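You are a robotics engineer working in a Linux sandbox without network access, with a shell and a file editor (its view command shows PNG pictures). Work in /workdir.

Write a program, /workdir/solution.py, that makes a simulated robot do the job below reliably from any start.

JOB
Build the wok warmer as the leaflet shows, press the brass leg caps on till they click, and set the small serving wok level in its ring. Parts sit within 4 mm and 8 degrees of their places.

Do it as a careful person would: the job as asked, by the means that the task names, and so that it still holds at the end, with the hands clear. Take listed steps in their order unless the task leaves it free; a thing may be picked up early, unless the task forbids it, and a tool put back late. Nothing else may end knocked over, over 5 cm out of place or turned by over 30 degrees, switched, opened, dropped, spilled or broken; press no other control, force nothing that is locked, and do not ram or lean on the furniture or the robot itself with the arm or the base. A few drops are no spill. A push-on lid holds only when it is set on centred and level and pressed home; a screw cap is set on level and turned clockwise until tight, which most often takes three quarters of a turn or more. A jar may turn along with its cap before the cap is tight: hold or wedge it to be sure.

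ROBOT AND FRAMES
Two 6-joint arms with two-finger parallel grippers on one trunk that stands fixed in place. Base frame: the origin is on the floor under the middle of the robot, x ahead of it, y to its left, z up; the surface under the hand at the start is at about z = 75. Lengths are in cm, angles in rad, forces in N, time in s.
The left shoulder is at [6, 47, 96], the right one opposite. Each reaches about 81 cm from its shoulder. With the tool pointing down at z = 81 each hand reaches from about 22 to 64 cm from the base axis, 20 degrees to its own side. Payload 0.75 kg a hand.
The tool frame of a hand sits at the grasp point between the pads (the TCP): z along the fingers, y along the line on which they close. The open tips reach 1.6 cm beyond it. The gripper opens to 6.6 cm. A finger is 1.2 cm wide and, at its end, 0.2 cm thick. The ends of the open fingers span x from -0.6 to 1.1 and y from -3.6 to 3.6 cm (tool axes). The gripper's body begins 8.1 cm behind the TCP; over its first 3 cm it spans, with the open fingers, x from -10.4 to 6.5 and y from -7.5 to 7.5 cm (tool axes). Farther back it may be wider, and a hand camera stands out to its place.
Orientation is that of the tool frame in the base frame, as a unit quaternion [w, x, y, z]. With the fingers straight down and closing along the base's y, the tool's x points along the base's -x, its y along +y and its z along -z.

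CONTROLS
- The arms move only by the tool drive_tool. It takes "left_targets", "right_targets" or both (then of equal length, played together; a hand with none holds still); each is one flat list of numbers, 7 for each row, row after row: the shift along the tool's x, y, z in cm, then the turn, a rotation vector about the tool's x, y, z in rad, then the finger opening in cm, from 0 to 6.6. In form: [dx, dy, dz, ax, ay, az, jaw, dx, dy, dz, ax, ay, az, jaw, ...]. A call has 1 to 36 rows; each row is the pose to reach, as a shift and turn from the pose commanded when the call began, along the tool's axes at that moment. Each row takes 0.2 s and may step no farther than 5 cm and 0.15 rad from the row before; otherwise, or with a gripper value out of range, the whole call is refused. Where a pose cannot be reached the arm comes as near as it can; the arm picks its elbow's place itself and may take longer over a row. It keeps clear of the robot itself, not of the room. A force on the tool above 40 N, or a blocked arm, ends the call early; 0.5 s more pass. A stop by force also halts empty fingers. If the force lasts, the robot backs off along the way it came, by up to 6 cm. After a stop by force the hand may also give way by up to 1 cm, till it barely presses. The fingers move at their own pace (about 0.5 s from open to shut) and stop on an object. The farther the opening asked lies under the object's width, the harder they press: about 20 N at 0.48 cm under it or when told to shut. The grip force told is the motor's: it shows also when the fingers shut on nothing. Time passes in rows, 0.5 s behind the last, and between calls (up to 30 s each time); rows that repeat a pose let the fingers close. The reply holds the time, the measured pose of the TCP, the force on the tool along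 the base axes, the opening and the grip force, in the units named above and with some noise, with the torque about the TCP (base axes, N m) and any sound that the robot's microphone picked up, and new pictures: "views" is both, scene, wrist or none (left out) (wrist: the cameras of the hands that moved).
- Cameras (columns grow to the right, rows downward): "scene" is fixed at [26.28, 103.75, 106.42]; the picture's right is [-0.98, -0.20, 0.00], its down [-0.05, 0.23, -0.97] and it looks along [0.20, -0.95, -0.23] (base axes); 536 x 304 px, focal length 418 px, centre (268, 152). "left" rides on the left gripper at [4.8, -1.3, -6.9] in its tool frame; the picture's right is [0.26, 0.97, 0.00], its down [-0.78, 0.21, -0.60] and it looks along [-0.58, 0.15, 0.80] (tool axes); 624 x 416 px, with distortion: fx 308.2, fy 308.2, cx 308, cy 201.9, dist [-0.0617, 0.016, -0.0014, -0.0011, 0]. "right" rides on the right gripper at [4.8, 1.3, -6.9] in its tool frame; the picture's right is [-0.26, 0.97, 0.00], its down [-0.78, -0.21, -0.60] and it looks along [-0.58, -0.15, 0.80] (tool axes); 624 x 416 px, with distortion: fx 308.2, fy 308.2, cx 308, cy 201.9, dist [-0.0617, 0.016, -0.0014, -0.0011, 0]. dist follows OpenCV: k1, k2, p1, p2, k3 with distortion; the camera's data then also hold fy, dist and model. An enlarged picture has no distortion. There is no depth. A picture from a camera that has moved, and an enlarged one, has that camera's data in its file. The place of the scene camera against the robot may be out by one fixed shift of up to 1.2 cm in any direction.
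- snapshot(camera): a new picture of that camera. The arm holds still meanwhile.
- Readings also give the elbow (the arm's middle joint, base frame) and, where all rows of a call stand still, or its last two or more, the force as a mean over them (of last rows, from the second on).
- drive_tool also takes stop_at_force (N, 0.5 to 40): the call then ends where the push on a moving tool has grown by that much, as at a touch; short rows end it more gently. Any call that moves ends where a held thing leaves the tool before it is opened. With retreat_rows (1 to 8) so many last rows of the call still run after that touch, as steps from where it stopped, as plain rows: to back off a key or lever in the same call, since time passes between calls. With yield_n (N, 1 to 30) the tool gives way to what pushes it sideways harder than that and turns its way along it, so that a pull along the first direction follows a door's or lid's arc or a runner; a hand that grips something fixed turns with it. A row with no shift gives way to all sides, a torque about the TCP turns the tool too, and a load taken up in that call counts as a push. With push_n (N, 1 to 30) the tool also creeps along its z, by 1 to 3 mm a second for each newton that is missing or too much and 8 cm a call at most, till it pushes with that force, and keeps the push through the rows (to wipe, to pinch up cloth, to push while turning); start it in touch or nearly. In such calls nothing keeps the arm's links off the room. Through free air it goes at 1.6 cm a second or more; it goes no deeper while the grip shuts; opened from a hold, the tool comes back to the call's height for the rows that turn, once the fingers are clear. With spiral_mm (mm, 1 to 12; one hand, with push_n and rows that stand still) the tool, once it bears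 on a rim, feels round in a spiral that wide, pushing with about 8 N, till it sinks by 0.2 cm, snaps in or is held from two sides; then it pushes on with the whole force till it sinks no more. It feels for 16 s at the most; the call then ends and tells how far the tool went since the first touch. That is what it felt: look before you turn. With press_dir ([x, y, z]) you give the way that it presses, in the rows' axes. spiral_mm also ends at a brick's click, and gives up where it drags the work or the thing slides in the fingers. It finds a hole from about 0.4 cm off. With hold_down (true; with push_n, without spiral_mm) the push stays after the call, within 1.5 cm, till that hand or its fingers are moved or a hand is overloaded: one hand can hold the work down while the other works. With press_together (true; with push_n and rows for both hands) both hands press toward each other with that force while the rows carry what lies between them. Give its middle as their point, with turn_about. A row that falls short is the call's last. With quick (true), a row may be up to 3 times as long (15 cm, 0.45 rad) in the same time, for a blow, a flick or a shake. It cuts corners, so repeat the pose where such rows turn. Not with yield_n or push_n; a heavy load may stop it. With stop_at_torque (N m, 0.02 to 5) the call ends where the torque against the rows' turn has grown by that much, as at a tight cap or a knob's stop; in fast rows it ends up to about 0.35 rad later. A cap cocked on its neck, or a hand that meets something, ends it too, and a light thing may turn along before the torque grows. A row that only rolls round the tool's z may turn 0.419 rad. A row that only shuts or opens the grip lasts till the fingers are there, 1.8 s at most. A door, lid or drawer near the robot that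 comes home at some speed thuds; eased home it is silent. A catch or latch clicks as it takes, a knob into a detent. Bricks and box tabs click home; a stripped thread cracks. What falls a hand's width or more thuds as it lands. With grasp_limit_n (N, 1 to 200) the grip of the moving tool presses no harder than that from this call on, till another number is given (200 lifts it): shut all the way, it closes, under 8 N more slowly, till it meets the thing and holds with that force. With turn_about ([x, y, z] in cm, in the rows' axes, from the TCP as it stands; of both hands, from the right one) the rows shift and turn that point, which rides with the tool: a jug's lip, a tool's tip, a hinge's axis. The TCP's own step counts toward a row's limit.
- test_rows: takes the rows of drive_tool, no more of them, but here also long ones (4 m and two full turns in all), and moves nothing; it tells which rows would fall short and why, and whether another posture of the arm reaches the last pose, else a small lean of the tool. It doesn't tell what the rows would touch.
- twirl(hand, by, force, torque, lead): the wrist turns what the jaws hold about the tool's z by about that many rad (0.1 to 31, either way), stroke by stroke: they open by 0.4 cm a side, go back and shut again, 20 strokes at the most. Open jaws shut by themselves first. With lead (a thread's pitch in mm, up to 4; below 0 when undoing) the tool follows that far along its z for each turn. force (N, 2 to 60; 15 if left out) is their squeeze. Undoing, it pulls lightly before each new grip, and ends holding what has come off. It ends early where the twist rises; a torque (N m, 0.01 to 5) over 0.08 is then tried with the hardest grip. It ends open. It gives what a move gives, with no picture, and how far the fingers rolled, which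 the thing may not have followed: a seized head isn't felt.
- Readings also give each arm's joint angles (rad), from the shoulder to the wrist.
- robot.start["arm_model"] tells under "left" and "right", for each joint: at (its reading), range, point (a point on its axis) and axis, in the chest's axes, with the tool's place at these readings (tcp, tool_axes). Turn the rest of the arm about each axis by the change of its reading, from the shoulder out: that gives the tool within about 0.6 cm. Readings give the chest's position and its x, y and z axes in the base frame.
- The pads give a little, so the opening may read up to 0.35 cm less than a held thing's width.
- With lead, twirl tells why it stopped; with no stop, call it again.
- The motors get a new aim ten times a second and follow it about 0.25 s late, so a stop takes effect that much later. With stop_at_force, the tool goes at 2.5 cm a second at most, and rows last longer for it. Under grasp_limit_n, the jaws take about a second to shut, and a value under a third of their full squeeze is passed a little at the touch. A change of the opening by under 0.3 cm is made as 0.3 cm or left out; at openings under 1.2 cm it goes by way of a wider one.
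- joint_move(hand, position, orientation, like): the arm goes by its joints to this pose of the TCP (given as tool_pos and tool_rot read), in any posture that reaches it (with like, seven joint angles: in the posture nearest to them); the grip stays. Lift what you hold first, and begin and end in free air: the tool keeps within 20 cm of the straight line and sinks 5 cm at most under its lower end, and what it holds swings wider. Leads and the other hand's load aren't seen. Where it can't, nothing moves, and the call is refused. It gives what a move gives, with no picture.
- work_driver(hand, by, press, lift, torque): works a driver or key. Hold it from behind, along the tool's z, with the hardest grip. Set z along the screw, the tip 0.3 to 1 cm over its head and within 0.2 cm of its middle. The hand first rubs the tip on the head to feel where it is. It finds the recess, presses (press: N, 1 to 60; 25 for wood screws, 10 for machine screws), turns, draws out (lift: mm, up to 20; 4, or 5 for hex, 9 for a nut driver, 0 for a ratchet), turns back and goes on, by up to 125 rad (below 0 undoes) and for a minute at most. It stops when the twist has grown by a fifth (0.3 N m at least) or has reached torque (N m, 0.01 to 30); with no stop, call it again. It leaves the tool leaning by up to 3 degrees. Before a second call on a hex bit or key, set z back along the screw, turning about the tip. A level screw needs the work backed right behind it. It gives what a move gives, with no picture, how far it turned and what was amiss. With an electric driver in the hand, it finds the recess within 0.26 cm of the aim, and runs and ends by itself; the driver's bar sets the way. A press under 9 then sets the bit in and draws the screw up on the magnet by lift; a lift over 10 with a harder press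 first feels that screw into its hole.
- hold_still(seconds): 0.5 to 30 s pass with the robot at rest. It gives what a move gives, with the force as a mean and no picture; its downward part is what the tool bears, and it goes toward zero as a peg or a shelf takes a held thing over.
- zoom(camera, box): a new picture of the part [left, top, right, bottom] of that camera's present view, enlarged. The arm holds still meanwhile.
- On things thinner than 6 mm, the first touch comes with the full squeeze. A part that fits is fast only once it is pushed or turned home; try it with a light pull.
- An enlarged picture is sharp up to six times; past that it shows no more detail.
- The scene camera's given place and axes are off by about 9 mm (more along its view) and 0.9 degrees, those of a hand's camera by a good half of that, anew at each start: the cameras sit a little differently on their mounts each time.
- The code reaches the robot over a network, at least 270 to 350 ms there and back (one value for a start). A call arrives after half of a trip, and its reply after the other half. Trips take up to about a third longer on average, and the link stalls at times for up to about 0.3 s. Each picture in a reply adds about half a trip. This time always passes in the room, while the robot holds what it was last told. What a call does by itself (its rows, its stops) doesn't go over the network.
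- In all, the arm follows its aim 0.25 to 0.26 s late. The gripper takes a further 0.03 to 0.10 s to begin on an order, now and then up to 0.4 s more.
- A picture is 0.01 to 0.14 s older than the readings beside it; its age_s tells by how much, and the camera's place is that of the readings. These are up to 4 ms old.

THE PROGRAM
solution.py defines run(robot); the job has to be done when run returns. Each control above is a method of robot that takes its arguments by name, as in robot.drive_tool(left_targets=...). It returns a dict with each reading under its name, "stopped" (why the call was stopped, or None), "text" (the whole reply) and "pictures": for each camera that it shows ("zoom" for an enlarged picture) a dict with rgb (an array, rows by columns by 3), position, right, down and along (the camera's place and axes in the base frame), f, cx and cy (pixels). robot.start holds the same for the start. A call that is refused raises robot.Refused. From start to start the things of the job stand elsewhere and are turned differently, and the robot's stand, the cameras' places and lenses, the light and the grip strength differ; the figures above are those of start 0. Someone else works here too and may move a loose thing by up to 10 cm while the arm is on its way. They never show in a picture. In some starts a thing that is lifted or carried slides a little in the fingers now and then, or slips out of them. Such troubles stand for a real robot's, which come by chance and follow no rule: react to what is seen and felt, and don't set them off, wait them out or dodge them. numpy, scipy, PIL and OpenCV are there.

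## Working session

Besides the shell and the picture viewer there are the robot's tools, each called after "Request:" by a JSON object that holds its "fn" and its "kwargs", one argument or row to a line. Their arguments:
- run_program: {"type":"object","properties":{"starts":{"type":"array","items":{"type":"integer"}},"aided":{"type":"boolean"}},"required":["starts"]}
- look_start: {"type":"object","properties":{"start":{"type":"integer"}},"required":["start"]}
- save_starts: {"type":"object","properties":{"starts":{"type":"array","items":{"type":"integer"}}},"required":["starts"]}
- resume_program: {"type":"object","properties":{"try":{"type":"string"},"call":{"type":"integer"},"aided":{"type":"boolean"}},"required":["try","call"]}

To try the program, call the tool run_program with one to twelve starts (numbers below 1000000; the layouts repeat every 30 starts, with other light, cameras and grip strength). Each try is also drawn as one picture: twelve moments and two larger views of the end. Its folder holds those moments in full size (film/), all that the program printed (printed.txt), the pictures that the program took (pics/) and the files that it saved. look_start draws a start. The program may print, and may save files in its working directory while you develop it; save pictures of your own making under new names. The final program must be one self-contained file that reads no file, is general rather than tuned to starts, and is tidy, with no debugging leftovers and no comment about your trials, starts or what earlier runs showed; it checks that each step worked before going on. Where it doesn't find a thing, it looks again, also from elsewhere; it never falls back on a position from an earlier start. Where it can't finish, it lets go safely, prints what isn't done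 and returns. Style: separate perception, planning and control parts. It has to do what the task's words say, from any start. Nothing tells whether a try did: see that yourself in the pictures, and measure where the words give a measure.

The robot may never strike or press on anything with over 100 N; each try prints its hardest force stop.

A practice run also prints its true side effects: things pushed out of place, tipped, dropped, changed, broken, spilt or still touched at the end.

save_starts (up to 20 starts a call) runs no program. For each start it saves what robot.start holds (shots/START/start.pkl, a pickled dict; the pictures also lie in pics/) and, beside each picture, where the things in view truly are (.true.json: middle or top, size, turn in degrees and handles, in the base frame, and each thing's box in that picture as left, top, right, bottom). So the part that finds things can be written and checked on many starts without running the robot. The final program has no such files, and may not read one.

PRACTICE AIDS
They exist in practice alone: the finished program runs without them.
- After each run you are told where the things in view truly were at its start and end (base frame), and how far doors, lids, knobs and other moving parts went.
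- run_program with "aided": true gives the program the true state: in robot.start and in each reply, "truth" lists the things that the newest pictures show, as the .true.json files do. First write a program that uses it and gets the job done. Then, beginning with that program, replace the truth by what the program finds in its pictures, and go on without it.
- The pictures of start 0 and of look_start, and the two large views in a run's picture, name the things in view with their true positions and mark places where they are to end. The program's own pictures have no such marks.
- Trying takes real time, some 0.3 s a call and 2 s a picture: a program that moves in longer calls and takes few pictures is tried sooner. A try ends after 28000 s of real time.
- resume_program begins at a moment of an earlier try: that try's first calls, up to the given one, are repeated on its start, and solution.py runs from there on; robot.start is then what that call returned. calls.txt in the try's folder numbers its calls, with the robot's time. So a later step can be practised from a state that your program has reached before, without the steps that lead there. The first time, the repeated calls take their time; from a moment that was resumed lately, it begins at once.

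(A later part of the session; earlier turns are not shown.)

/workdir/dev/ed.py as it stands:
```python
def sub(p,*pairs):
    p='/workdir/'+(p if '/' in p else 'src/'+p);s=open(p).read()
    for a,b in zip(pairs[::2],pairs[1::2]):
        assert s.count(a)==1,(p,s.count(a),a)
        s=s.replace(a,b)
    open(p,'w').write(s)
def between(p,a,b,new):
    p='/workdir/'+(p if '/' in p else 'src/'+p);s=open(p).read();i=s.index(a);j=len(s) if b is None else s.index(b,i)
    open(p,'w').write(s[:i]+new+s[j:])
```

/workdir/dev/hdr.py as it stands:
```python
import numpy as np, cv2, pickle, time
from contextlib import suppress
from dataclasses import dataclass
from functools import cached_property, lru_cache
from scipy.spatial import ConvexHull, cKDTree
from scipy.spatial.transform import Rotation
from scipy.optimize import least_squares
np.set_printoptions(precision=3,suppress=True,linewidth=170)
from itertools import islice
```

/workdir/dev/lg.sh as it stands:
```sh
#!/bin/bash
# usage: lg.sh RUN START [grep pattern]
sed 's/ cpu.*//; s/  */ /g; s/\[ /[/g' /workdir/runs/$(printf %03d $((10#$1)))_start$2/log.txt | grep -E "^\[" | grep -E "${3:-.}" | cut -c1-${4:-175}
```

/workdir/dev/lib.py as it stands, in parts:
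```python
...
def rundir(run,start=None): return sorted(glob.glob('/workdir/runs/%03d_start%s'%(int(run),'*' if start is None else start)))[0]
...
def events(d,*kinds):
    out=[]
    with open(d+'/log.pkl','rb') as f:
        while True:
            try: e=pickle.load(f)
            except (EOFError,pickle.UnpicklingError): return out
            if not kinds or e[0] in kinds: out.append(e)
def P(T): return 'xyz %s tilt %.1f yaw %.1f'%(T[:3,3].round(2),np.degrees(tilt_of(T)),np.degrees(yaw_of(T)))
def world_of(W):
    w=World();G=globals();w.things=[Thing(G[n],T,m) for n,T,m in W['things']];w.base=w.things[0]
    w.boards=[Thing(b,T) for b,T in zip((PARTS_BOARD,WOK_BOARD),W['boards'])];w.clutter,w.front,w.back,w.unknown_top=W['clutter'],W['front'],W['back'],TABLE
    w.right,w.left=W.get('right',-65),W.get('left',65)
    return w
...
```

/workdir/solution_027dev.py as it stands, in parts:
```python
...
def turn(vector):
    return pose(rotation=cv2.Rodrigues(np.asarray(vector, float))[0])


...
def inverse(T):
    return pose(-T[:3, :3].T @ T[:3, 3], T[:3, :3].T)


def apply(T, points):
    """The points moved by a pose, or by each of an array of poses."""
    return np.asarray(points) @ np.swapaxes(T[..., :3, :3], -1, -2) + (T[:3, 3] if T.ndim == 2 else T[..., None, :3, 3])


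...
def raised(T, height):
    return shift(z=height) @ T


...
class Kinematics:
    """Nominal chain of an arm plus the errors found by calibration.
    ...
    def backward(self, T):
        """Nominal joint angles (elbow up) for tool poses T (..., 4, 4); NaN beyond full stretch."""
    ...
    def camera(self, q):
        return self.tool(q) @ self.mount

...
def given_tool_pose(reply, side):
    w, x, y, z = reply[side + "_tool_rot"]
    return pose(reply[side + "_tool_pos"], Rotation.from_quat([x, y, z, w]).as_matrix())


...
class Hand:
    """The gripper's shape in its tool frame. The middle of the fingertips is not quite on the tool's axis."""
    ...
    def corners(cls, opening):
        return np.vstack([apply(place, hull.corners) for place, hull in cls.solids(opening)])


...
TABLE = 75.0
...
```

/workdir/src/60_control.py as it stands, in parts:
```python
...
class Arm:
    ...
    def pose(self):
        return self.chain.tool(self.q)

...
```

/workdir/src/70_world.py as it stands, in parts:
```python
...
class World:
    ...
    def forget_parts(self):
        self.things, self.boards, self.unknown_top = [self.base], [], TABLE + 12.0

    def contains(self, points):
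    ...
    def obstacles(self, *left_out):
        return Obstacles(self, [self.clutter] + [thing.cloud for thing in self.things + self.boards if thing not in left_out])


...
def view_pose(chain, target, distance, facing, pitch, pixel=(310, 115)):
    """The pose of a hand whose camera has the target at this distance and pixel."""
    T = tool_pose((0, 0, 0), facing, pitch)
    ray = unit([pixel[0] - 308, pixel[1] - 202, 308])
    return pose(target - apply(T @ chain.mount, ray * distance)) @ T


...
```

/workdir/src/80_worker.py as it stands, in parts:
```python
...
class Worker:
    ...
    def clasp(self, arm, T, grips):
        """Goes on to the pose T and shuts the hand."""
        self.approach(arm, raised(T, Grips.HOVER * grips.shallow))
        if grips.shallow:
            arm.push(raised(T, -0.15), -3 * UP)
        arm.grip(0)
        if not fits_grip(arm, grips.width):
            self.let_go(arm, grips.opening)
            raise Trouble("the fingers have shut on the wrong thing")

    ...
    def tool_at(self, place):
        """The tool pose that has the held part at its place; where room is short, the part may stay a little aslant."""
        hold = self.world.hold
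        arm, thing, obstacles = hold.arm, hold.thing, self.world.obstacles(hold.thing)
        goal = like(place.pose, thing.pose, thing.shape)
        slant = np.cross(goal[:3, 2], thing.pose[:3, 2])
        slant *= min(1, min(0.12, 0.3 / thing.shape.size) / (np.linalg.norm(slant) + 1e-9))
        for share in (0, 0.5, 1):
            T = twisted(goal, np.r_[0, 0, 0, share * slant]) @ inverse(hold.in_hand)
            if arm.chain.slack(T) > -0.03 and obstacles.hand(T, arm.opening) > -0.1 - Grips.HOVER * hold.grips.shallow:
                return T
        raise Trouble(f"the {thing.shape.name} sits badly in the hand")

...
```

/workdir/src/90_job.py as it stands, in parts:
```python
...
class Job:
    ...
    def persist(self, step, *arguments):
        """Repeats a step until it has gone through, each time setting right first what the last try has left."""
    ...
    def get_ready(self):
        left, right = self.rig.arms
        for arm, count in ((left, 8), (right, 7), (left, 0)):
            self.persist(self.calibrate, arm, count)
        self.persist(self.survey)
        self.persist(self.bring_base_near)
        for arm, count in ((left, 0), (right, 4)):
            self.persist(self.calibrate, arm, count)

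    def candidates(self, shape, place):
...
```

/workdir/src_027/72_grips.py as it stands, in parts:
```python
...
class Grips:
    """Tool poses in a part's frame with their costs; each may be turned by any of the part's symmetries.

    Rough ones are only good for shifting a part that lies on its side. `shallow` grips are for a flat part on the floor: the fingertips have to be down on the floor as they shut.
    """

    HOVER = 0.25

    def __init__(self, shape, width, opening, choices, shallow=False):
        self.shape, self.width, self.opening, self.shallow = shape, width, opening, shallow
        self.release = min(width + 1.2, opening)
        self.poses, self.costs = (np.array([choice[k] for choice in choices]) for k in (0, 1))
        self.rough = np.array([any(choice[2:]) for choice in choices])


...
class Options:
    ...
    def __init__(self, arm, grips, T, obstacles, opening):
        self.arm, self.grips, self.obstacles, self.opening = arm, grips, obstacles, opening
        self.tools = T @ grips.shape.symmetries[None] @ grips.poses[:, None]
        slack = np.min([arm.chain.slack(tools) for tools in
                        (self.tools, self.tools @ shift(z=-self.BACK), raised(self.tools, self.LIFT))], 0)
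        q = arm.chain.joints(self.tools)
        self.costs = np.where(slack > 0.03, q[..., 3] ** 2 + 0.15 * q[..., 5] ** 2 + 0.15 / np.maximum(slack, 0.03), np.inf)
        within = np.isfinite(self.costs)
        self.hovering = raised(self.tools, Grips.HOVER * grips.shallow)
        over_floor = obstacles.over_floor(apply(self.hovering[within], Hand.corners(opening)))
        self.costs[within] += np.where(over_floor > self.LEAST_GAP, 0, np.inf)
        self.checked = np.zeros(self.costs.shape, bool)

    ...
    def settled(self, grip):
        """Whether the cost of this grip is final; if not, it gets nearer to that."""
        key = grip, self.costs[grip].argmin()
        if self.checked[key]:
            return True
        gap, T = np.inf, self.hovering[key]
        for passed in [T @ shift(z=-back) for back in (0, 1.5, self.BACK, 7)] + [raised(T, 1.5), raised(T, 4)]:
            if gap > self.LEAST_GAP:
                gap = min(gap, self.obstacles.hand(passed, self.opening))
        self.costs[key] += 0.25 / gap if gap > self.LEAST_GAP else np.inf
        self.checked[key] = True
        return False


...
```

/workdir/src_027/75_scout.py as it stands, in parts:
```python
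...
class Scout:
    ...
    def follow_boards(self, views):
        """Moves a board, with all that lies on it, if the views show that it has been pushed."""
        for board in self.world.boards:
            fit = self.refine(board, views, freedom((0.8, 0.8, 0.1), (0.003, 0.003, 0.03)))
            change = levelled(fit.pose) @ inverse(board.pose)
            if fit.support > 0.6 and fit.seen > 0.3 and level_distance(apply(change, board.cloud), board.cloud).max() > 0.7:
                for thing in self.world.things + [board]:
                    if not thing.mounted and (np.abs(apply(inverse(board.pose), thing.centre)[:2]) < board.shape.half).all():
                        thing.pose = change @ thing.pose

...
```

View /workdir/m.png

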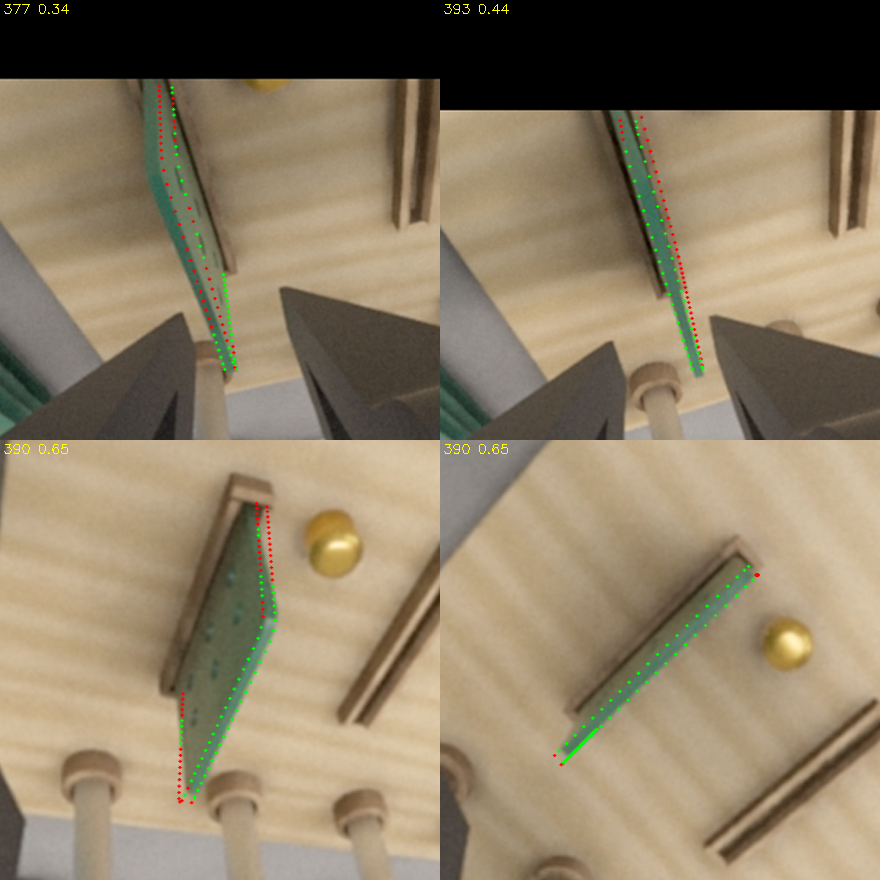

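```bash
cd /workdir/runs; for d in 026_* 027_*; do echo -n "$d draws $(grep -c DRAW $d/log.txt): "; sed 's/  */ /g; s/\[ /[/g' $d/log.txt | grep -A1 -E "TAKE (wind|leg right|leg left|fuel|flame|burner)" | grep inspect | head -10 | sed -E 's/.*moved \[([^ ]+) ([^ ]+) .*/\1,\2/' | tr '\n' ' '; echo; done | sed -E 's/([0-9]\.[0-9])[0-9]/\1/g; s/0\././g'
```

```text
026_start50 draws 1: -.1,-.0 -.1,-.0 -.0,-.0 -.0,.0 -.0,.0 -.0,.0 -.0,.0 -.0,.0 -.0,.0 -.0,.1 
026_start51 draws 1: -.0,.0 -.0,-. .0,-.0 -.,.0 -.,-.0 .0,-.0 .0,-.0 .0,-.0 .0,-.0 .,-.0 
026_start52 draws 0: 
026_start53 draws 0: 
026_start54 draws 0: 
026_start55 draws 3: -.0,.0 -.0,-.0 -.0,-.0 -.0,-.0 -.0,-.1 -.0,.0 -.1,.0 .0,.0 -.0,.0 -.0,.0 
026_start56 draws 0: 
026_start57 draws 3: -.,. .0,.0 -.0,.0 .0,.0 .0,.0 .0,.0 -.0,.0 .0,.0 -.0,.0 .,.0 
026_start58 draws 1: -.0,.0 -.0,-.0 -.0,.0 -.0,.0 -.0,.0 -.0,.0 -.0,.0 -.0,.0 -.0,.0 -.0,.0 
026_start59 draws 0: 
026_start60 draws 1: -.0,.1 -.0,.0 -.0,.1 -.1,.1 .0,.0 .0,-.0 -.0,-.0 -.0,-.3 -.0,-.0 -.0,.0 
026_start61 draws 2: -.0,-.0 -.0,. -.0,.0 .1,.0 -.0,.0 .0,-. .0,.0 .0,.0 .0,.0 .0,.0 
027_start62 draws 2: .0,.0 -.0,.1 -.0,-.0 .1,.0 .0,.0 .0,.0 .0,.0 .0,.0 .0,.0 .0,.0 
027_start63 draws 2: -.0,.0 -.0,. -.0,-.0 .0,.0 -.0,-.0 .0,. -.0,.0 -.0,.0 -.0,.0 -.0,.0 
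027_start64 draws 2: -.1,.0 -.0,.0 -.0,.0 -.0,.0 -.0,.0 .1,-.0 -.0,.0 -.0,.0 .,.0 .0,.0 
027_start65 draws 2: .0,.0 -.0,.0 .0,-.0 .0,. .0,-.0 -.0,-.0 -.0,-.0 -.0,-.0 -.0,.0 -.0,. 
027_start66 draws 1: -.0,.0 -.0,-.0 -.0,-.0 .,-.1 -.1,-.0 .0,-.0 .0,-.1 -.0,-.0 -.0,-.0 -.0,-.0 
027_start67 draws 2: -.1,.0 .0,-.0 .0,-.0 .1,-.0 .0,-.0 .0,-.0 .0,. .0,-.0 .0,. .0,.0 
027_start68 draws 2: -.0,.0 .0,. .0,.0 .0,-.0 -.,-.0 .0,-.0 -.0,-. -.0,-.0 -.0,-.0 -.0,.0 
027_start82 draws 4: .2,-.2 -.0,-.4 -.4,-.6 -.1,-.6 .1,-.6 .,. -.5,.2 .0,.2 .2,.1 .3,.1 
027_start83 draws 2: .0,.0 -.0,-.0 -.0,.0 .0,.0 -.0,.1 -.0,.2 -.0,.2 .0,.0 -.0,.0 .0,.1 
027_start84 draws 4: .,-.0 -.0,-.0 -.0,-.0 -.0,-.0 -.0,-.0 .0,. .0,-.0 .0,-.0 -.0,-.0 -.0,-.0 
027_start86 draws 2: -.0,-.0 -.0,-.0 .0,-.0 .0,-.0 -.0,-.0 .0,. -.0,.0 .0,.0 -.,.0 -.0,-. 
027_start89 draws 2: .0,-.0 .0,-.0 .0,-.0 .0,-.0 -.,-.1 .0,-.1 .0,-.0 .0,-.1 .,-.1 .0,-.0 
```

```bash
cd /workdir/dev; ./lg.sh 027 82 "DRAW|add|TROUBLE|survey|STOPPED" 150 | awk -F'[][ ]' '$2<=180' | tail -22; cat > _t.py <<'E'
from lib import *
np.set_printoptions(precision=2,suppress=True,linewidth=200)
d=rundir(27,82)
W=events(d,'world')[0][2]; print([P(b) for b in W['boards']])
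w=world_of(W)
for n,T,m in W['things']: print(n,P(T))
E
python _t.py
```

```text
[34 93s] add right surprise 1.7 sup 0.66 seen 0.70 base xyz [52.9 18.31 75. ] tilt 0.0 yaw -112.4
[36 96s] add right surprise 0.9 sup 0.64 seen 0.97 base xyz [52.87 18.29 75. ] tilt 0.0 yaw -112.4
[39 104s] add left surprise 1.3 sup 0.76 seen 0.95 base xyz [54.41 17.33 75. ] tilt 0.0 yaw -113.6
[80 227s] survey 17
[80 227s] DRAW left [-0.98 0.19 0. ] 14.000000000000002
[98 262s] STOPPED stopped in row 4 (left hand): the held thing left the tool; the commanded pose is now the measured one hest position: [-0.0, 0.0, 96
[102 268s] add left surprise 66.1 sup 0.75 seen 0.95 base xyz [48.82 16.85 75. ] tilt 0.0 yaw -123.4
[102 268s] DRAW left [-0.97 0.25 0. ] 10.0
[118 296s] STOPPED stopped in row 4 (left hand): the held thing left the tool; the commanded pose is now the measured one hest position: [-0.0, 0.0, 9
[122 302s] add left surprise 89.6 sup 0.75 seen 0.95 base xyz [40.69 17.26 75. ] tilt 0.0 yaw -133.8
[122 302s] DRAW right [-0.67 -0.74 0. ] 4.999999999999998
[141 338s] add right surprise 42.7 sup 0.69 seen 0.97 base xyz [38.39 15.08 75. ] tilt 0.0 yaw -145.8
[141 338s] DRAW right [-0.46 -0.89 0. ] 2.000000000000001
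[160 371s] add right surprise 17.9 sup 0.66 seen 0.98 base xyz [37.53 13.61 75. ] tilt 0.0 yaw -147.5
[163 379s] add left surprise 2.4 sup 0.76 seen 0.95 base xyz [37.51 13.4 75. ] tilt 0.0 yaw -147.9
[166 387s] add right surprise 1.1 sup 0.70 seen 0.96 base xyz [37.47 13.39 75. ] tilt 0.0 yaw -148.0
[167 392s] TROUBLE the right arm did not arrive (held back) | calibrate:2092 go:2020 travel:2014 move:1217
[169 398s] add right surprise 0.8 sup 0.69 seen 0.97 base xyz [37.45 13.38 75. ] tilt 0.0 yaw -148.1
[171 404s] add right surprise 1.3 sup 0.66 seen 0.92 base xyz [37.46 13.37 75. ] tilt 0.0 yaw -148.1
[173 412s] add right surprise 0.5 sup 0.66 seen 0.83 base xyz [37.45 13.37 75. ] tilt 0.0 yaw -148.1
[175 415s] add right surprise 1.7 sup 0.73 seen 0.78 base xyz [37.43 13.35 75. ] tilt 0.0 yaw -148.2
[177 421s] add right surprise 1.2 sup 0.67 seen 0.75 base xyz [37.41 13.31 75. ] tilt 0.0 yaw -148.2
['xyz [ 46.67 -11.09  75.  ] tilt 0.0 yaw -0.2', 'xyz [48.55 44.02 75.  ] tilt 0.0 yaw -0.2']
BASE xyz [54.41 17.33 75.  ] tilt 0.0 yaw -113.6
CELL xyz [31.   -0.98 76.07] tilt 1.2 yaw 0.0
COLLAR xyz [ 32.5  -21.55  76.04] tilt 0.7 yaw 0.0
HOLDER xyz [41.95  0.11 76.4 ] tilt 2.9 yaw 0.0
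PLATE xyz [ 51.64 -18.11  75.9 ] tilt 0.0 yaw -0.2
PLATE xyz [ 51.67 -11.11  75.9 ] tilt 0.0 yaw -0.2
PLATE xyz [51.69 -4.11 75.9 ] tilt 0.0 yaw -0.2
LEG xyz [ 60.64 -20.14  75.9 ] tilt 0.0 yaw -0.2
LEG xyz [ 60.66 -14.14  75.9 ] tilt 0.0 yaw -0.2
LEG xyz [60.68 -8.14 75.9 ] tilt 0.0 yaw -0.2
LEG xyz [60.7  -2.14 75.9 ] tilt 0.0 yaw -0.2
RING xyz [38.47 44.08 77.22] tilt 0.2 yaw -0.2
WOK xyz [58.95 44.02 75.9 ] tilt 0.3 yaw 90.1
CAP xyz [ 40.49 -21.85  75.93] tilt 0.4 yaw 0.1
CAP xyz [53.27  0.67 75.93] tilt 1.8 yaw -0.1
CAP xyz [ 44.27 -24.61  75.92] tilt 0.6 yaw -0.1
CAP xyz [ 48.82 -15.76  75.91] tilt 0.7 yaw 136.4
```

```bash
cd /workdir/dev; grep -c "held back" ../runs/02[4-7]_*/log.txt | grep -v ":0"; ./lg.sh 027 82 "add|TROUBLE" 150 | head -18; cat > _t.py <<'E'
from lib import *
np.set_printoptions(precision=2,suppress=True,linewidth=200)
d=rundir(27,82)
st=events(d,'start')[0][2]['reply']; ch=Kinematics('right',st)
for e in events(d,'call'):
    if 164<=e[1]<=169:
        a,r=e[2]['args'],e[2]['reply']
        print(e[1],e[2]['name'],{k:(len(v)//7 if 'targets' in k else v) for k,v in a.items()})
        if 'right_tool_pos' in r: print('   R',r['right_tool_pos'],np.array(r['right_joint angles']),r['right_wrist_force'],'| L',r['left_tool_pos'],r['left_wrist_force'],r.get('heard'))
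        if e[1]==167:
            R=np.array(a['right_targets']).reshape(-1,7); T0=given_tool_pose(prev,'right')
            for row in R[-3:]: T=T0@pose(row[:3])@turn(row[3:6]); print(P(T),ch.backward(T))
        prev=r
E
python _t.py; cat ../src/55_calibration.py
```

```text
../runs/025_start42/log.txt:4
../runs/025_start44/log.txt:2
../runs/025_start45/log.txt:1
../runs/025_start46/log.txt:2
../runs/026_start58/log.txt:1
../runs/027_start82/log.txt:1
[3 6s] add left surprise inf sup 0.77 seen 0.80 base xyz [54.24 17.26 75. ] tilt 0.0 yaw -25.8
[5 11s] add left surprise 1.1 sup 0.75 seen 0.96 base xyz [54.21 17.79 75. ] tilt 0.0 yaw -24.1
[8 20s] add left surprise 1.7 sup 0.69 seen 0.68 base xyz [54.88 17.7 75. ] tilt 0.0 yaw -23.1
[10 26s] add left surprise 1.0 sup 0.65 seen 0.74 base xyz [54.88 17.65 75. ] tilt 0.0 yaw -23.1
[12 33s] add left surprise 0.5 sup 0.79 seen 0.76 base xyz [54.89 17.64 75. ] tilt 0.0 yaw -23.2
[14 40s] add left surprise 1.2 sup 0.66 seen 0.92 base xyz [54.91 17.67 75. ] tilt 0.0 yaw -23.2
[17 48s] add left surprise 0.3 sup 0.73 seen 0.75 base xyz [54.9 17.68 75. ] tilt 0.0 yaw -23.2
[19 54s] add left surprise 0.4 sup 0.67 seen 0.75 base xyz [54.9 17.69 75. ] tilt 0.0 yaw -23.2
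[21 61s] add left surprise 0.9 sup 0.73 seen 0.76 base xyz [54.92 17.68 75. ] tilt 0.0 yaw -23.1
[24 72s] add right surprise inf sup 0.68 seen 0.82 base xyz [52.24 19. 75. ] tilt 0.0 yaw -110.6
[26 76s] add right surprise 1.2 sup 0.64 seen 0.72 base xyz [52.98 18.43 75. ] tilt 0.0 yaw -111.7
[28 80s] add right surprise 1.6 sup 0.69 seen 0.92 base xyz [52.71 17.86 75. ] tilt 0.0 yaw -112.9
[30 84s] add right surprise 2.8 sup 0.63 seen 0.93 base xyz [52.68 18.3 75. ] tilt 0.0 yaw -112.4
[32 90s] add right surprise 2.6 sup 0.69 seen 0.70 base xyz [52.84 18.38 75. ] tilt 0.0 yaw -112.1
[34 93s] add right surprise 1.7 sup 0.66 seen 0.70 base xyz [52.9 18.31 75. ] tilt 0.0 yaw -112.4
[36 96s] add right surprise 0.9 sup 0.64 seen 0.97 base xyz [52.87 18.29 75. ] tilt 0.0 yaw -112.4
[39 104s] add left surprise 1.3 sup 0.76 seen 0.95 base xyz [54.41 17.33 75. ] tilt 0.0 yaw -113.6
[102 268s] add left surprise 66.1 sup 0.75 seen 0.95 base xyz [48.82 16.85 75. ] tilt 0.0 yaw -123.4
164 drive_tool {'left_targets': 7}
   R [33.74, -35.81, 102.53] [ 0.37 -0.35  0.    2.07  0.02  1.17 -0.1 ] [4.0, 1.3, 0.6] | L [33.79, 36.25, 102.73] [6.1, -1.9, 1.7] None
165 drive_tool {'right_targets': 17}
   R [29.32, 3.57, 94.73] [ 1.15  0.51  0.    1.25 -0.03  1.05  0.  ] [-2.9, -8.0, -1.0] | L [33.72, 36.25, 102.69] [4.0, -1.9, 0.6] None
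166 drive_tool {'right_targets': 1, 'views': 'wrist'}
   R [29.33, 3.59, 94.75] [ 1.15  0.51  0.    1.25 -0.03  1.05  0.  ] [-3.5, -8.6, -1.4] | L [33.7, 36.26, 102.68] [3.4, -1.4, 0.5] None
167 drive_tool {'right_targets': 19}
   R [40.87, 2.86, 92.83] [ 0.79  1.1   0.    0.28  0.55  1.68 -1.63] [-17.1, -16.9, 9.4] | L [33.66, 36.28, 102.64] [3.1, -1.0, 0.4] None
xyz [40.05  2.48 88.77] tilt 150.3 yaw -40.8 [ 0.8   1.06  0.48  0.52  1.59 -1.61]
xyz [40.42  2.17 88.58] tilt 148.9 yaw -36.5 [ 0.79  1.09  0.45  0.54  1.61 -1.68]
xyz [40.42  2.17 88.58] tilt 148.9 yaw -36.5 [ 0.79  1.09  0.45  0.54  1.61 -1.68]
168 drive_tool {'right_targets': 19}
   R [28.9, 3.65, 95.3] [ 1.16  0.5   0.    1.25 -0.03  1.06  0.  ] [4.0, 12.2, 1.3] | L [33.67, 36.27, 102.62] [1.2, 0.1, 1.3] None
169 drive_tool {'right_targets': 1, 'views': 'wrist'}
   R [28.9, 3.64, 95.31] [ 1.16  0.5   0.    1.25 -0.03  1.06  0.  ] [4.1, 10.8, 0.3] | L [33.67, 36.27, 102.61] [0.5, 0.6, 1.9] None
# ----------------------------------------------------------------------------
# Perception: finding the base, and calibrating both arms on it
# ----------------------------------------------------------------------------

TABLE = 75.0


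class Map:
    """A level patch of the work area as a picture from above."""

    def __init__(self, x_range, y_range, cell):
        self.cell = cell
        xs, ys = np.arange(*x_range, cell), np.arange(*y_range, cell)
        self.xy = grid(xs, ys).reshape(len(xs), len(ys), 2)

    def points(self, height):
        return np.dstack([self.xy, np.full(self.xy.shape[:2], height)])

    def read(self, view, height):
        """The view's colours at this height, and where the view shows them."""
        pixels = view.project(self.points(height))
        return sample(view.colours(), pixels), view.is_free(pixels)

    def annulus(self, inner, outer):
        reach = np.arange(-int(outer / self.cell), int(outer / self.cell) + 1) * self.cell
        radii = np.hypot(reach[:, None], reach)
        return ((radii >= inner) & (radii <= outer)).astype(np.float32)

    def mean(self, values, valid, kernel):
        """Means of the valid values under a kernel, and the share of it that they fill."""
        total, count = (cv2.filter2D(a.astype(np.float32), -1, kernel, borderType=cv2.BORDER_CONSTANT)
                        for a in (values * valid, valid))
        return total / np.maximum(count, 0.5), count / kernel.sum()

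    def peaks(self, score, apart, count, least):
        score, found = score.copy(), []
        while len(found) < count and score.max() > least:
            found.append(self.xy.reshape(-1, 2)[score.argmax()])
            score[np.linalg.norm(self.xy - found[-1], axis=-1) < apart] = -np.inf
        return found


def on_table(x, y, yaw=0.0, height=0.0):
    return shift(x, y, TABLE + height) @ turn_z(yaw)


def levelled(T):
    return on_table(*T[:2, 3], yaw_of(T))


def quarter_near(T, other):
    """The quarter turn of T that is turned most like the other pose."""
    return max(T @ turns_about_z(4), key=lambda turned: turned[:3, 0] @ other[:3, 0])


def relief(view, T, solids):
    """For each side of the base at T, how uneven the picture is where a slot would be; NaN where that is hidden."""
    across = grid(np.linspace(-3.2, 3.2, 16), np.linspace(-0.7, 0.7, 5), (Base.SLOT_TOP,))
    found = np.full(4, np.nan)
    for k, points in enumerate(apply(T @ Base.SIDES, across)):
        shown = view.shows(points, solids).reshape(-1, 5).all(1)
        brightness = sample(view.colours(), view.project(points).reshape(-1, 5, 2)).mean(-1)
        if shown.sum() > 3:
            found[k] = np.median(np.abs(np.diff(brightness[shown], 2)).max(1))
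    return found


def find_base(view, assembly, yaw, tilt=0.05):
    """Fits of the base, turned near to `yaw`, to the dark discs in a view whose camera may be turned wrong by `tilt`."""
    area = Map((15, 80), (-35, 50), 0.4)
    colours, valid = area.read(view, TABLE + 1)
    brightness = colours.mean(-1)
    disc, filled = area.mean(brightness, valid, area.annulus(0, 8.5))
    around, _ = area.mean(brightness, valid, area.annulus(11, 13))
    fits = []
    for x, y in area.peaks((around - disc) * (filled > 0.6), 10, 3, 0.2):
        T = on_table(x, y)
        T = fit_shape(RIM, [view], T, freedom(0.5, 0) + freedom((0, 0, 25 * tilt), (tilt, tilt, 0))).pose
        doubt = freedom((0.2, 0.2, 0.3), (tilt / 2, tilt / 2, 0.1))
        fits.append(best_of([fit_shape(assembly, [view], T @ turn_z(yaw + a), doubt) for a in np.arange(-3, 4) * np.pi / 14]))
    return fits


class Calibration:
    """Fits the errors of both arms to all that their cameras have seen of the base.

    The unknowns are 18 errors for each arm and x, y and yaw of each place that the base has had.
    """

    UNMODELLED = np.array([0.03, 0.03, 0.03, 0.0015, 0.0015, 0.0015])

    def __init__(self, chains):
        self.chains = list(chains)
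        self.state = np.zeros(36)
        self.prior = np.tile(1 / Kinematics.ERROR_SPREAD, 2)
        self.covariance = np.diag(self.prior ** -2.0)
        self.sightings = []

    def base_pose(self, index=None):
        index = len(self.state) - 3 if index is None else index
        return on_table(*self.state[index:index + 3])

    def new_place(self, T):
        self.state = np.r_[self.state, T[:2, 3], yaw_of(T)]
        self.prior = np.r_[self.prior, np.zeros(3)]
        self.covariance = np.pad(self.covariance, (0, 3))

    def jacobian(self, chain, q, index):
        J = np.zeros((6, len(self.state)))
        first = 18 * self.chains.index(chain)
        J[:, first:first + 18] = chain.error_jacobian(q, self.base_pose(index)[:3, 3])
        J[[0, 1, 5], index + np.arange(3)] = -1
        return J

    def doubt(self, chain, q):
        """Twists by which the base may seem to be off in a picture taken at these joint readings."""
        J = self.jacobian(chain, q, len(self.state) - 3)
        return np.linalg.cholesky(J @ self.covariance @ J.T + np.diag(9 * self.UNMODELLED ** 2))

    def add(self, chain, q, fit):
        """Takes in a sighting. One that the errors can't explain means that the base has moved."""
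        if any(sighting[0] is chain for sighting in self.sightings):
            seen = quarter_near(fit.pose, self.base_pose())
            surprise = np.linalg.norm(np.linalg.solve(self.doubt(chain, q), difference(seen, self.base_pose())))
        else:
            surprise = np.inf
        if surprise > 6:
            seen = fit.pose
            self.new_place(seen)
        spread = np.linalg.inv(fit.information + 1e-3 * np.eye(6)) + np.diag(self.UNMODELLED ** 2)
        whitening = np.linalg.inv(np.linalg.cholesky(spread))
        self.sightings.append((chain, q, inverse(chain.camera(q)) @ seen, whitening, len(self.state) - 3))
        self.solve()
        return surprise

    def solve(self):
        for round_ in range(5):
            rows, misses = [np.diag(self.prior)], [self.prior * self.state]
            for chain, q, seen, whitening, index in self.sightings:
                miss = whitening @ difference(chain.camera(q) @ seen, self.base_pose(index))
                weight = (1 + (round_ > 1) * (miss @ miss) / 16) ** -0.5
                rows.append(weight * whitening @ self.jacobian(chain, q, index))
                misses.append(weight * miss)
            A = np.vstack(rows)
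            self.covariance = np.linalg.inv(A.T @ A)
            self.state = self.state - self.covariance @ A.T @ np.concatenate(misses)
            for k, chain in enumerate(self.chains):
                chain.set_errors(self.state[18 * k:18 * k + 18])
```

```bash
cd /workdir/dev; cat > _t.py <<'E'
from lib import *
np.set_printoptions(precision=3,suppress=True,linewidth=200)
for d in sorted(glob.glob('/workdir/runs/02[567]_*')):
    Q={'left':[],'right':[]}
    for e in events(d,'call'):
        r=e[2]['reply']
        if 'right_tool_pos' in r:
            for s in Q: Q[s].append((*r[s+'_joint angles'],e[1]))
    if not Q['left']: continue
    out=[]
    for s in Q:
        q=np.array(Q[s]); k=q[:,1].argmax(); out.append('%s max q1 %.3f q2 %.2f n>1.08: %d @%d minq2 %.2f'%(s,q[k,1],q[k,3],(q[:,1]>1.08).sum(),q[k,-1],q[:,3].min()))
    print(d[-11:],*out)
E
python _t.py
```

```text
025_start42 left max q1 1.155 q2 0.65 n>1.08: 20 @525 minq2 0.23 right max q1 1.189 q2 0.26 n>1.08: 11 @400 minq2 0.25
025_start43 left max q1 1.075 q2 0.69 n>1.08: 0 @160 minq2 0.59 right max q1 1.192 q2 0.47 n>1.08: 31 @287 minq2 0.34
025_start44 left max q1 1.114 q2 0.45 n>1.08: 69 @798 minq2 0.34 right max q1 1.210 q2 0.41 n>1.08: 25 @326 minq2 0.32
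025_start45 left max q1 1.141 q2 0.29 n>1.08: 49 @487 minq2 0.29 right max q1 1.082 q2 0.52 n>1.08: 2 @161 minq2 0.52
025_start46 left max q1 1.176 q2 0.59 n>1.08: 10 @709 minq2 0.43 right max q1 1.110 q2 0.81 n>1.08: 4 @623 minq2 0.33
025_start47 left max q1 1.145 q2 0.45 n>1.08: 84 @264 minq2 0.44 right max q1 1.171 q2 0.31 n>1.08: 15 @122 minq2 0.31
025_start48 left max q1 1.185 q2 0.65 n>1.08: 14 @480 minq2 0.40 right max q1 1.190 q2 0.62 n>1.08: 35 @567 minq2 0.29
025_start49 left max q1 1.129 q2 0.30 n>1.08: 16 @14 minq2 0.30 right max q1 1.206 q2 0.40 n>1.08: 76 @417 minq2 0.29
026_start50 left max q1 1.103 q2 0.52 n>1.08: 25 @247 minq2 0.42 right max q1 1.168 q2 0.53 n>1.08: 19 @272 minq2 0.42
026_start51 left max q1 1.134 q2 0.55 n>1.08: 7 @230 minq2 0.32 right max q1 1.173 q2 0.55 n>1.08: 31 @708 minq2 0.25
026_start52 left max q1 0.843 q2 0.84 n>1.08: 0 @16 minq2 0.64 right max q1 1.155 q2 0.20 n>1.08: 2 @140 minq2 0.20
026_start53 left max q1 1.058 q2 0.38 n>1.08: 0 @7 minq2 0.38 right max q1 0.970 q2 0.59 n>1.08: 0 @29 minq2 0.48
026_start54 left max q1 1.009 q2 0.48 n>1.08: 0 @13 minq2 0.46 right max q1 0.888 q2 0.45 n>1.08: 0 @26 minq2 0.45
026_start55 left max q1 1.114 q2 0.54 n>1.08: 44 @530 minq2 0.44 right max q1 1.203 q2 0.62 n>1.08: 35 @854 minq2 0.44
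026_start56 left max q1 1.005 q2 0.55 n>1.08: 0 @9 minq2 0.38 right max q1 0.942 q2 0.51 n>1.08: 0 @32 minq2 0.51
026_start57 left max q1 1.056 q2 0.68 n>1.08: 0 @252 minq2 0.49 right max q1 1.164 q2 0.52 n>1.08: 21 @320 minq2 0.42
026_start58 left max q1 1.154 q2 0.29 n>1.08: 20 @634 minq2 0.29 right max q1 1.129 q2 0.49 n>1.08: 16 @113 minq2 0.38
026_start59 left max q1 1.100 q2 0.33 n>1.08: 2 @7 minq2 0.33 right max q1 0.890 q2 0.42 n>1.08: 0 @28 minq2 0.42
026_start60 left max q1 1.171 q2 0.69 n>1.08: 14 @284 minq2 0.58 right max q1 1.105 q2 0.56 n>1.08: 8 @631 minq2 0.41
026_start61 left max q1 1.066 q2 0.48 n>1.08: 0 @690 minq2 0.48 right max q1 1.175 q2 0.52 n>1.08: 56 @352 minq2 0.43
027_start62 left max q1 1.091 q2 0.31 n>1.08: 2 @10 minq2 0.31 right max q1 1.127 q2 0.60 n>1.08: 17 @310 minq2 0.34
027_start63 left max q1 1.065 q2 0.66 n>1.08: 0 @380 minq2 0.52 right max q1 1.175 q2 0.60 n>1.08: 61 @316 minq2 0.32
027_start64 left max q1 1.101 q2 0.48 n>1.08: 53 @927 minq2 0.36 right max q1 1.175 q2 0.57 n>1.08: 75 @333 minq2 0.26
027_start65 left max q1 1.129 q2 0.43 n>1.08: 21 @419 minq2 0.41 right max q1 1.162 q2 0.70 n>1.08: 5 @887 minq2 0.50
027_start66 left max q1 1.107 q2 0.68 n>1.08: 3 @717 minq2 0.52 right max q1 1.101 q2 0.62 n>1.08: 5 @312 minq2 0.41
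027_start67 left max q1 1.082 q2 0.61 n>1.08: 6 @222 minq2 0.47 right max q1 1.189 q2 0.57 n>1.08: 29 @291 minq2 0.27
027_start68 left max q1 1.086 q2 0.25 n>1.08: 2 @15 minq2 0.25 right max q1 1.136 q2 0.51 n>1.08: 18 @143 minq2 0.43
027_start82 left max q1 1.189 q2 0.57 n>1.08: 15 @305 minq2 0.38 right max q1 1.101 q2 0.28 n>1.08: 14 @167 minq2 0.28
027_start83 left max q1 0.997 q2 0.48 n>1.08: 0 @13 minq2 0.37 right max q1 1.183 q2 0.57 n>1.08: 48 @413 minq2 0.50
027_start84 left max q1 1.056 q2 0.51 n>1.08: 0 @923 minq2 0.23 right max q1 1.150 q2 0.31 n>1.08: 16 @171 minq2 0.31
027_start86 left max q1 1.103 q2 0.57 n>1.08: 27 @398 minq2 0.41 right max q1 1.190 q2 0.48 n>1.08: 62 @296 minq2 0.44
027_start89 left max q1 1.150 q2 0.32 n>1.08: 21 @681 minq2 0.25 right max q1 1.138 q2 0.42 n>1.08: 2 @133 minq2 0.42
```

```bash
cd /workdir/dev; cat > _e.py <<'E'
from ed import *
sub('72_grips.py','''        self.hovering = raised(self.tools, Grips.HOVER * grips.shallow)
        over_floor = obstacles.over_floor(apply(self.hovering[within], Hand.corners(opening)))
''','''        over_floor = obstacles.over_floor(apply(raised(self.tools[within], grips.hover), Hand.corners(opening)))
''','gap, T = np.inf, self.hovering[key]','gap, T = np.inf, raised(self.tools[key], self.grips.hover)',
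'''        self.release = min(width + 1.2, opening)
''','''        self.release, self.hover = min(width + 1.2, opening), self.HOVER * shallow
''','''    Rough ones are only good for shifting a part that lies on its side. `shallow` grips are for a flat part on the floor: the fingertips have to be down on the floor as they shut.
''','''    Rough ones are only good for shifting a part that lies on its side. `shallow` grips are for a flat part
    on the floor: the fingertips stop `HOVER` above it and feel their way down before they shut.
''')
sub('80_worker.py','raised(T, Grips.HOVER * grips.shallow)','raised(T, grips.hover)','-0.1 - Grips.HOVER * hold.grips.shallow','-0.1 - hold.grips.hover')
sub('75_scout.py','board.cloud).max() > 0.7:','board.cloud).max() > 0.5:')
sub('90_job.py','''        left, right = self.rig.arms
        for arm, count in ((left, 8), (right, 7), (left, 0)):
            self.persist(self.calibrate, arm, count)
        self.persist(self.survey)
        self.persist(self.bring_base_near)
        for arm, count in ((left, 0), (right, 4)):
            self.persist(self.calibrate, arm, count)
''','''        """Calibrates, finds the parts and draws the base near; finds them anew if that has taught more about the arm."""
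        left, right = self.rig.arms
        for arm, count in ((left, 8), (right, 7), (left, 0)):
            self.persist(self.calibrate, arm, count)
        self.persist(self.survey)
        middle = self.world.boards[0].centre
        joints = right.chain.joints(view_pose(right.chain, middle, 28, 0.0, 0.1))
        seen_at = apply(inverse(right.chain.camera(joints)), middle)
        self.persist(self.bring_base_near)
        for arm, count in ((left, 0), (right, 4)):
            self.persist(self.calibrate, arm, count)
        if np.linalg.norm(apply(right.chain.camera(joints), seen_at) - middle) > 0.25:
            self.persist(self.survey)
''')
E
python _e.py; python mk.py t3.py; cat chaos.py
```

```text
2997 lines
# ---- chaos: drops parts on the way ----
_CH=dict(rows=None,todo=False,p={HOLDER:.35,CELL:.35,COLLAR:.5,PLATE:.6,LEG:.5,RING:.7,CAP:.5,WOK:.3},rng=None,job=None)
def _arm_chaos(s,arm,way,least):
    h=s.world.hold
    if h and _CH['todo']: _CH.update(todo=False,rows=int(_CH['rng'].integers(0,11)),side=arm.side,width=arm.opening)
_before(Worker,'leave',_arm_chaos)
_call=Rig.call
def _chaos_call(s,name,**a):
    key=_CH.get('side','')+'_targets'
    if _CH['rows'] is None or name!='drive_tool' or key not in a or not _CH['job'].world.hold: return _call(s,name,**a)
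    R=np.reshape(a[key],(-1,7));k=_CH['rows']
    if k>=len(R)-1 and len(R)<5: _CH['rows']=max(k-len(R),0); return _call(s,name,**a)
    k=max(min(k,len(R)-2),0);_CH['rows']=None
    R=R[:k+4].copy();R[k:,6]=min(_CH['width']+.6,6.6)
    _call(s,name,**{key:R.ravel().tolist()});r=_call(s,name,**{key:[0.]*7})
    _say('CHAOS drop at row',k,'hand',r[_CH['side']+'_tool_pos']);r['stopped']='chaos';return r
Rig.call=_chaos_call
def _build(self):
    _CH['job']=self;_CH['rng']=np.random.default_rng(int(abs(self.world.base.pose[0,3])*1000));fails=[]
    for shape in DESIGN:
        for place in self.planner.places(shape):
            if not self.planner.is_vacant(place,shape): continue
            if shape is CAP and all(level_distance(place.pose[:3,3],t.centre)>1 for t in self.world.all_of(LEG)): continue
            if shape in(CAP,WOK) and 'wok ring' in fails or shape is RING and fails.count('leg')>1 or shape in(CELL,COLLAR) and fails: continue
            _CH['todo']=drop=_CH['rng'].random()<_CH['p'][shape];clicks=self.rig.clicks;t0=_STATE['t']
            try:
                thing=self.persist(self.mount,shape,place)
                if shape is CAP: self.persist(self.press,thing,clicks)
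                if drop: _say('RESULT ok',shape.name,self.setbacks,'%.0f s'%(_STATE['t']-t0))
            except Unfinished as e:
                _say('RESULT FAILED',shape.name,e);fails.append(shape.name);_CH.update(todo=False,rows=None);self.finish()
                self.world.things=[t for t in self.world.things if not t.lost or t.shape is BASE]
                stray=[t for t in self.world.loose(shape) if t.studied and shape is not CAP or t is _CH.get('last')]
                for t in stray: t.mounted=True
                if not stray: self.world.things.append(Thing(shape,shift(0,0,0),True))
    print('fails',fails)
Job.build=_build
_before(Inspector,'study',lambda s,t:_CH.update(last=t))
```

```bash
cd /workdir/dev; cat > _e.py <<'E'
from ed import *
sub('70_world.py','''        self.things, self.boards, self.unknown_top = [self.base], [], TABLE + 12.0
''','''        self.things, self.boards, self.clutter, self.unknown_top = [self.base], [], np.zeros((0, 3)), TABLE + 12.0
''')
E
python _e.py; python mk.py t3.py; rm -rf ../src_028; cp -r ../src ../src_028; df -h /workdir | tail -1; du -sh ../runs
```

```text
2997 lines
/dev/vda        252G  8.3G   73G  11% /
6.7G	../runs
```

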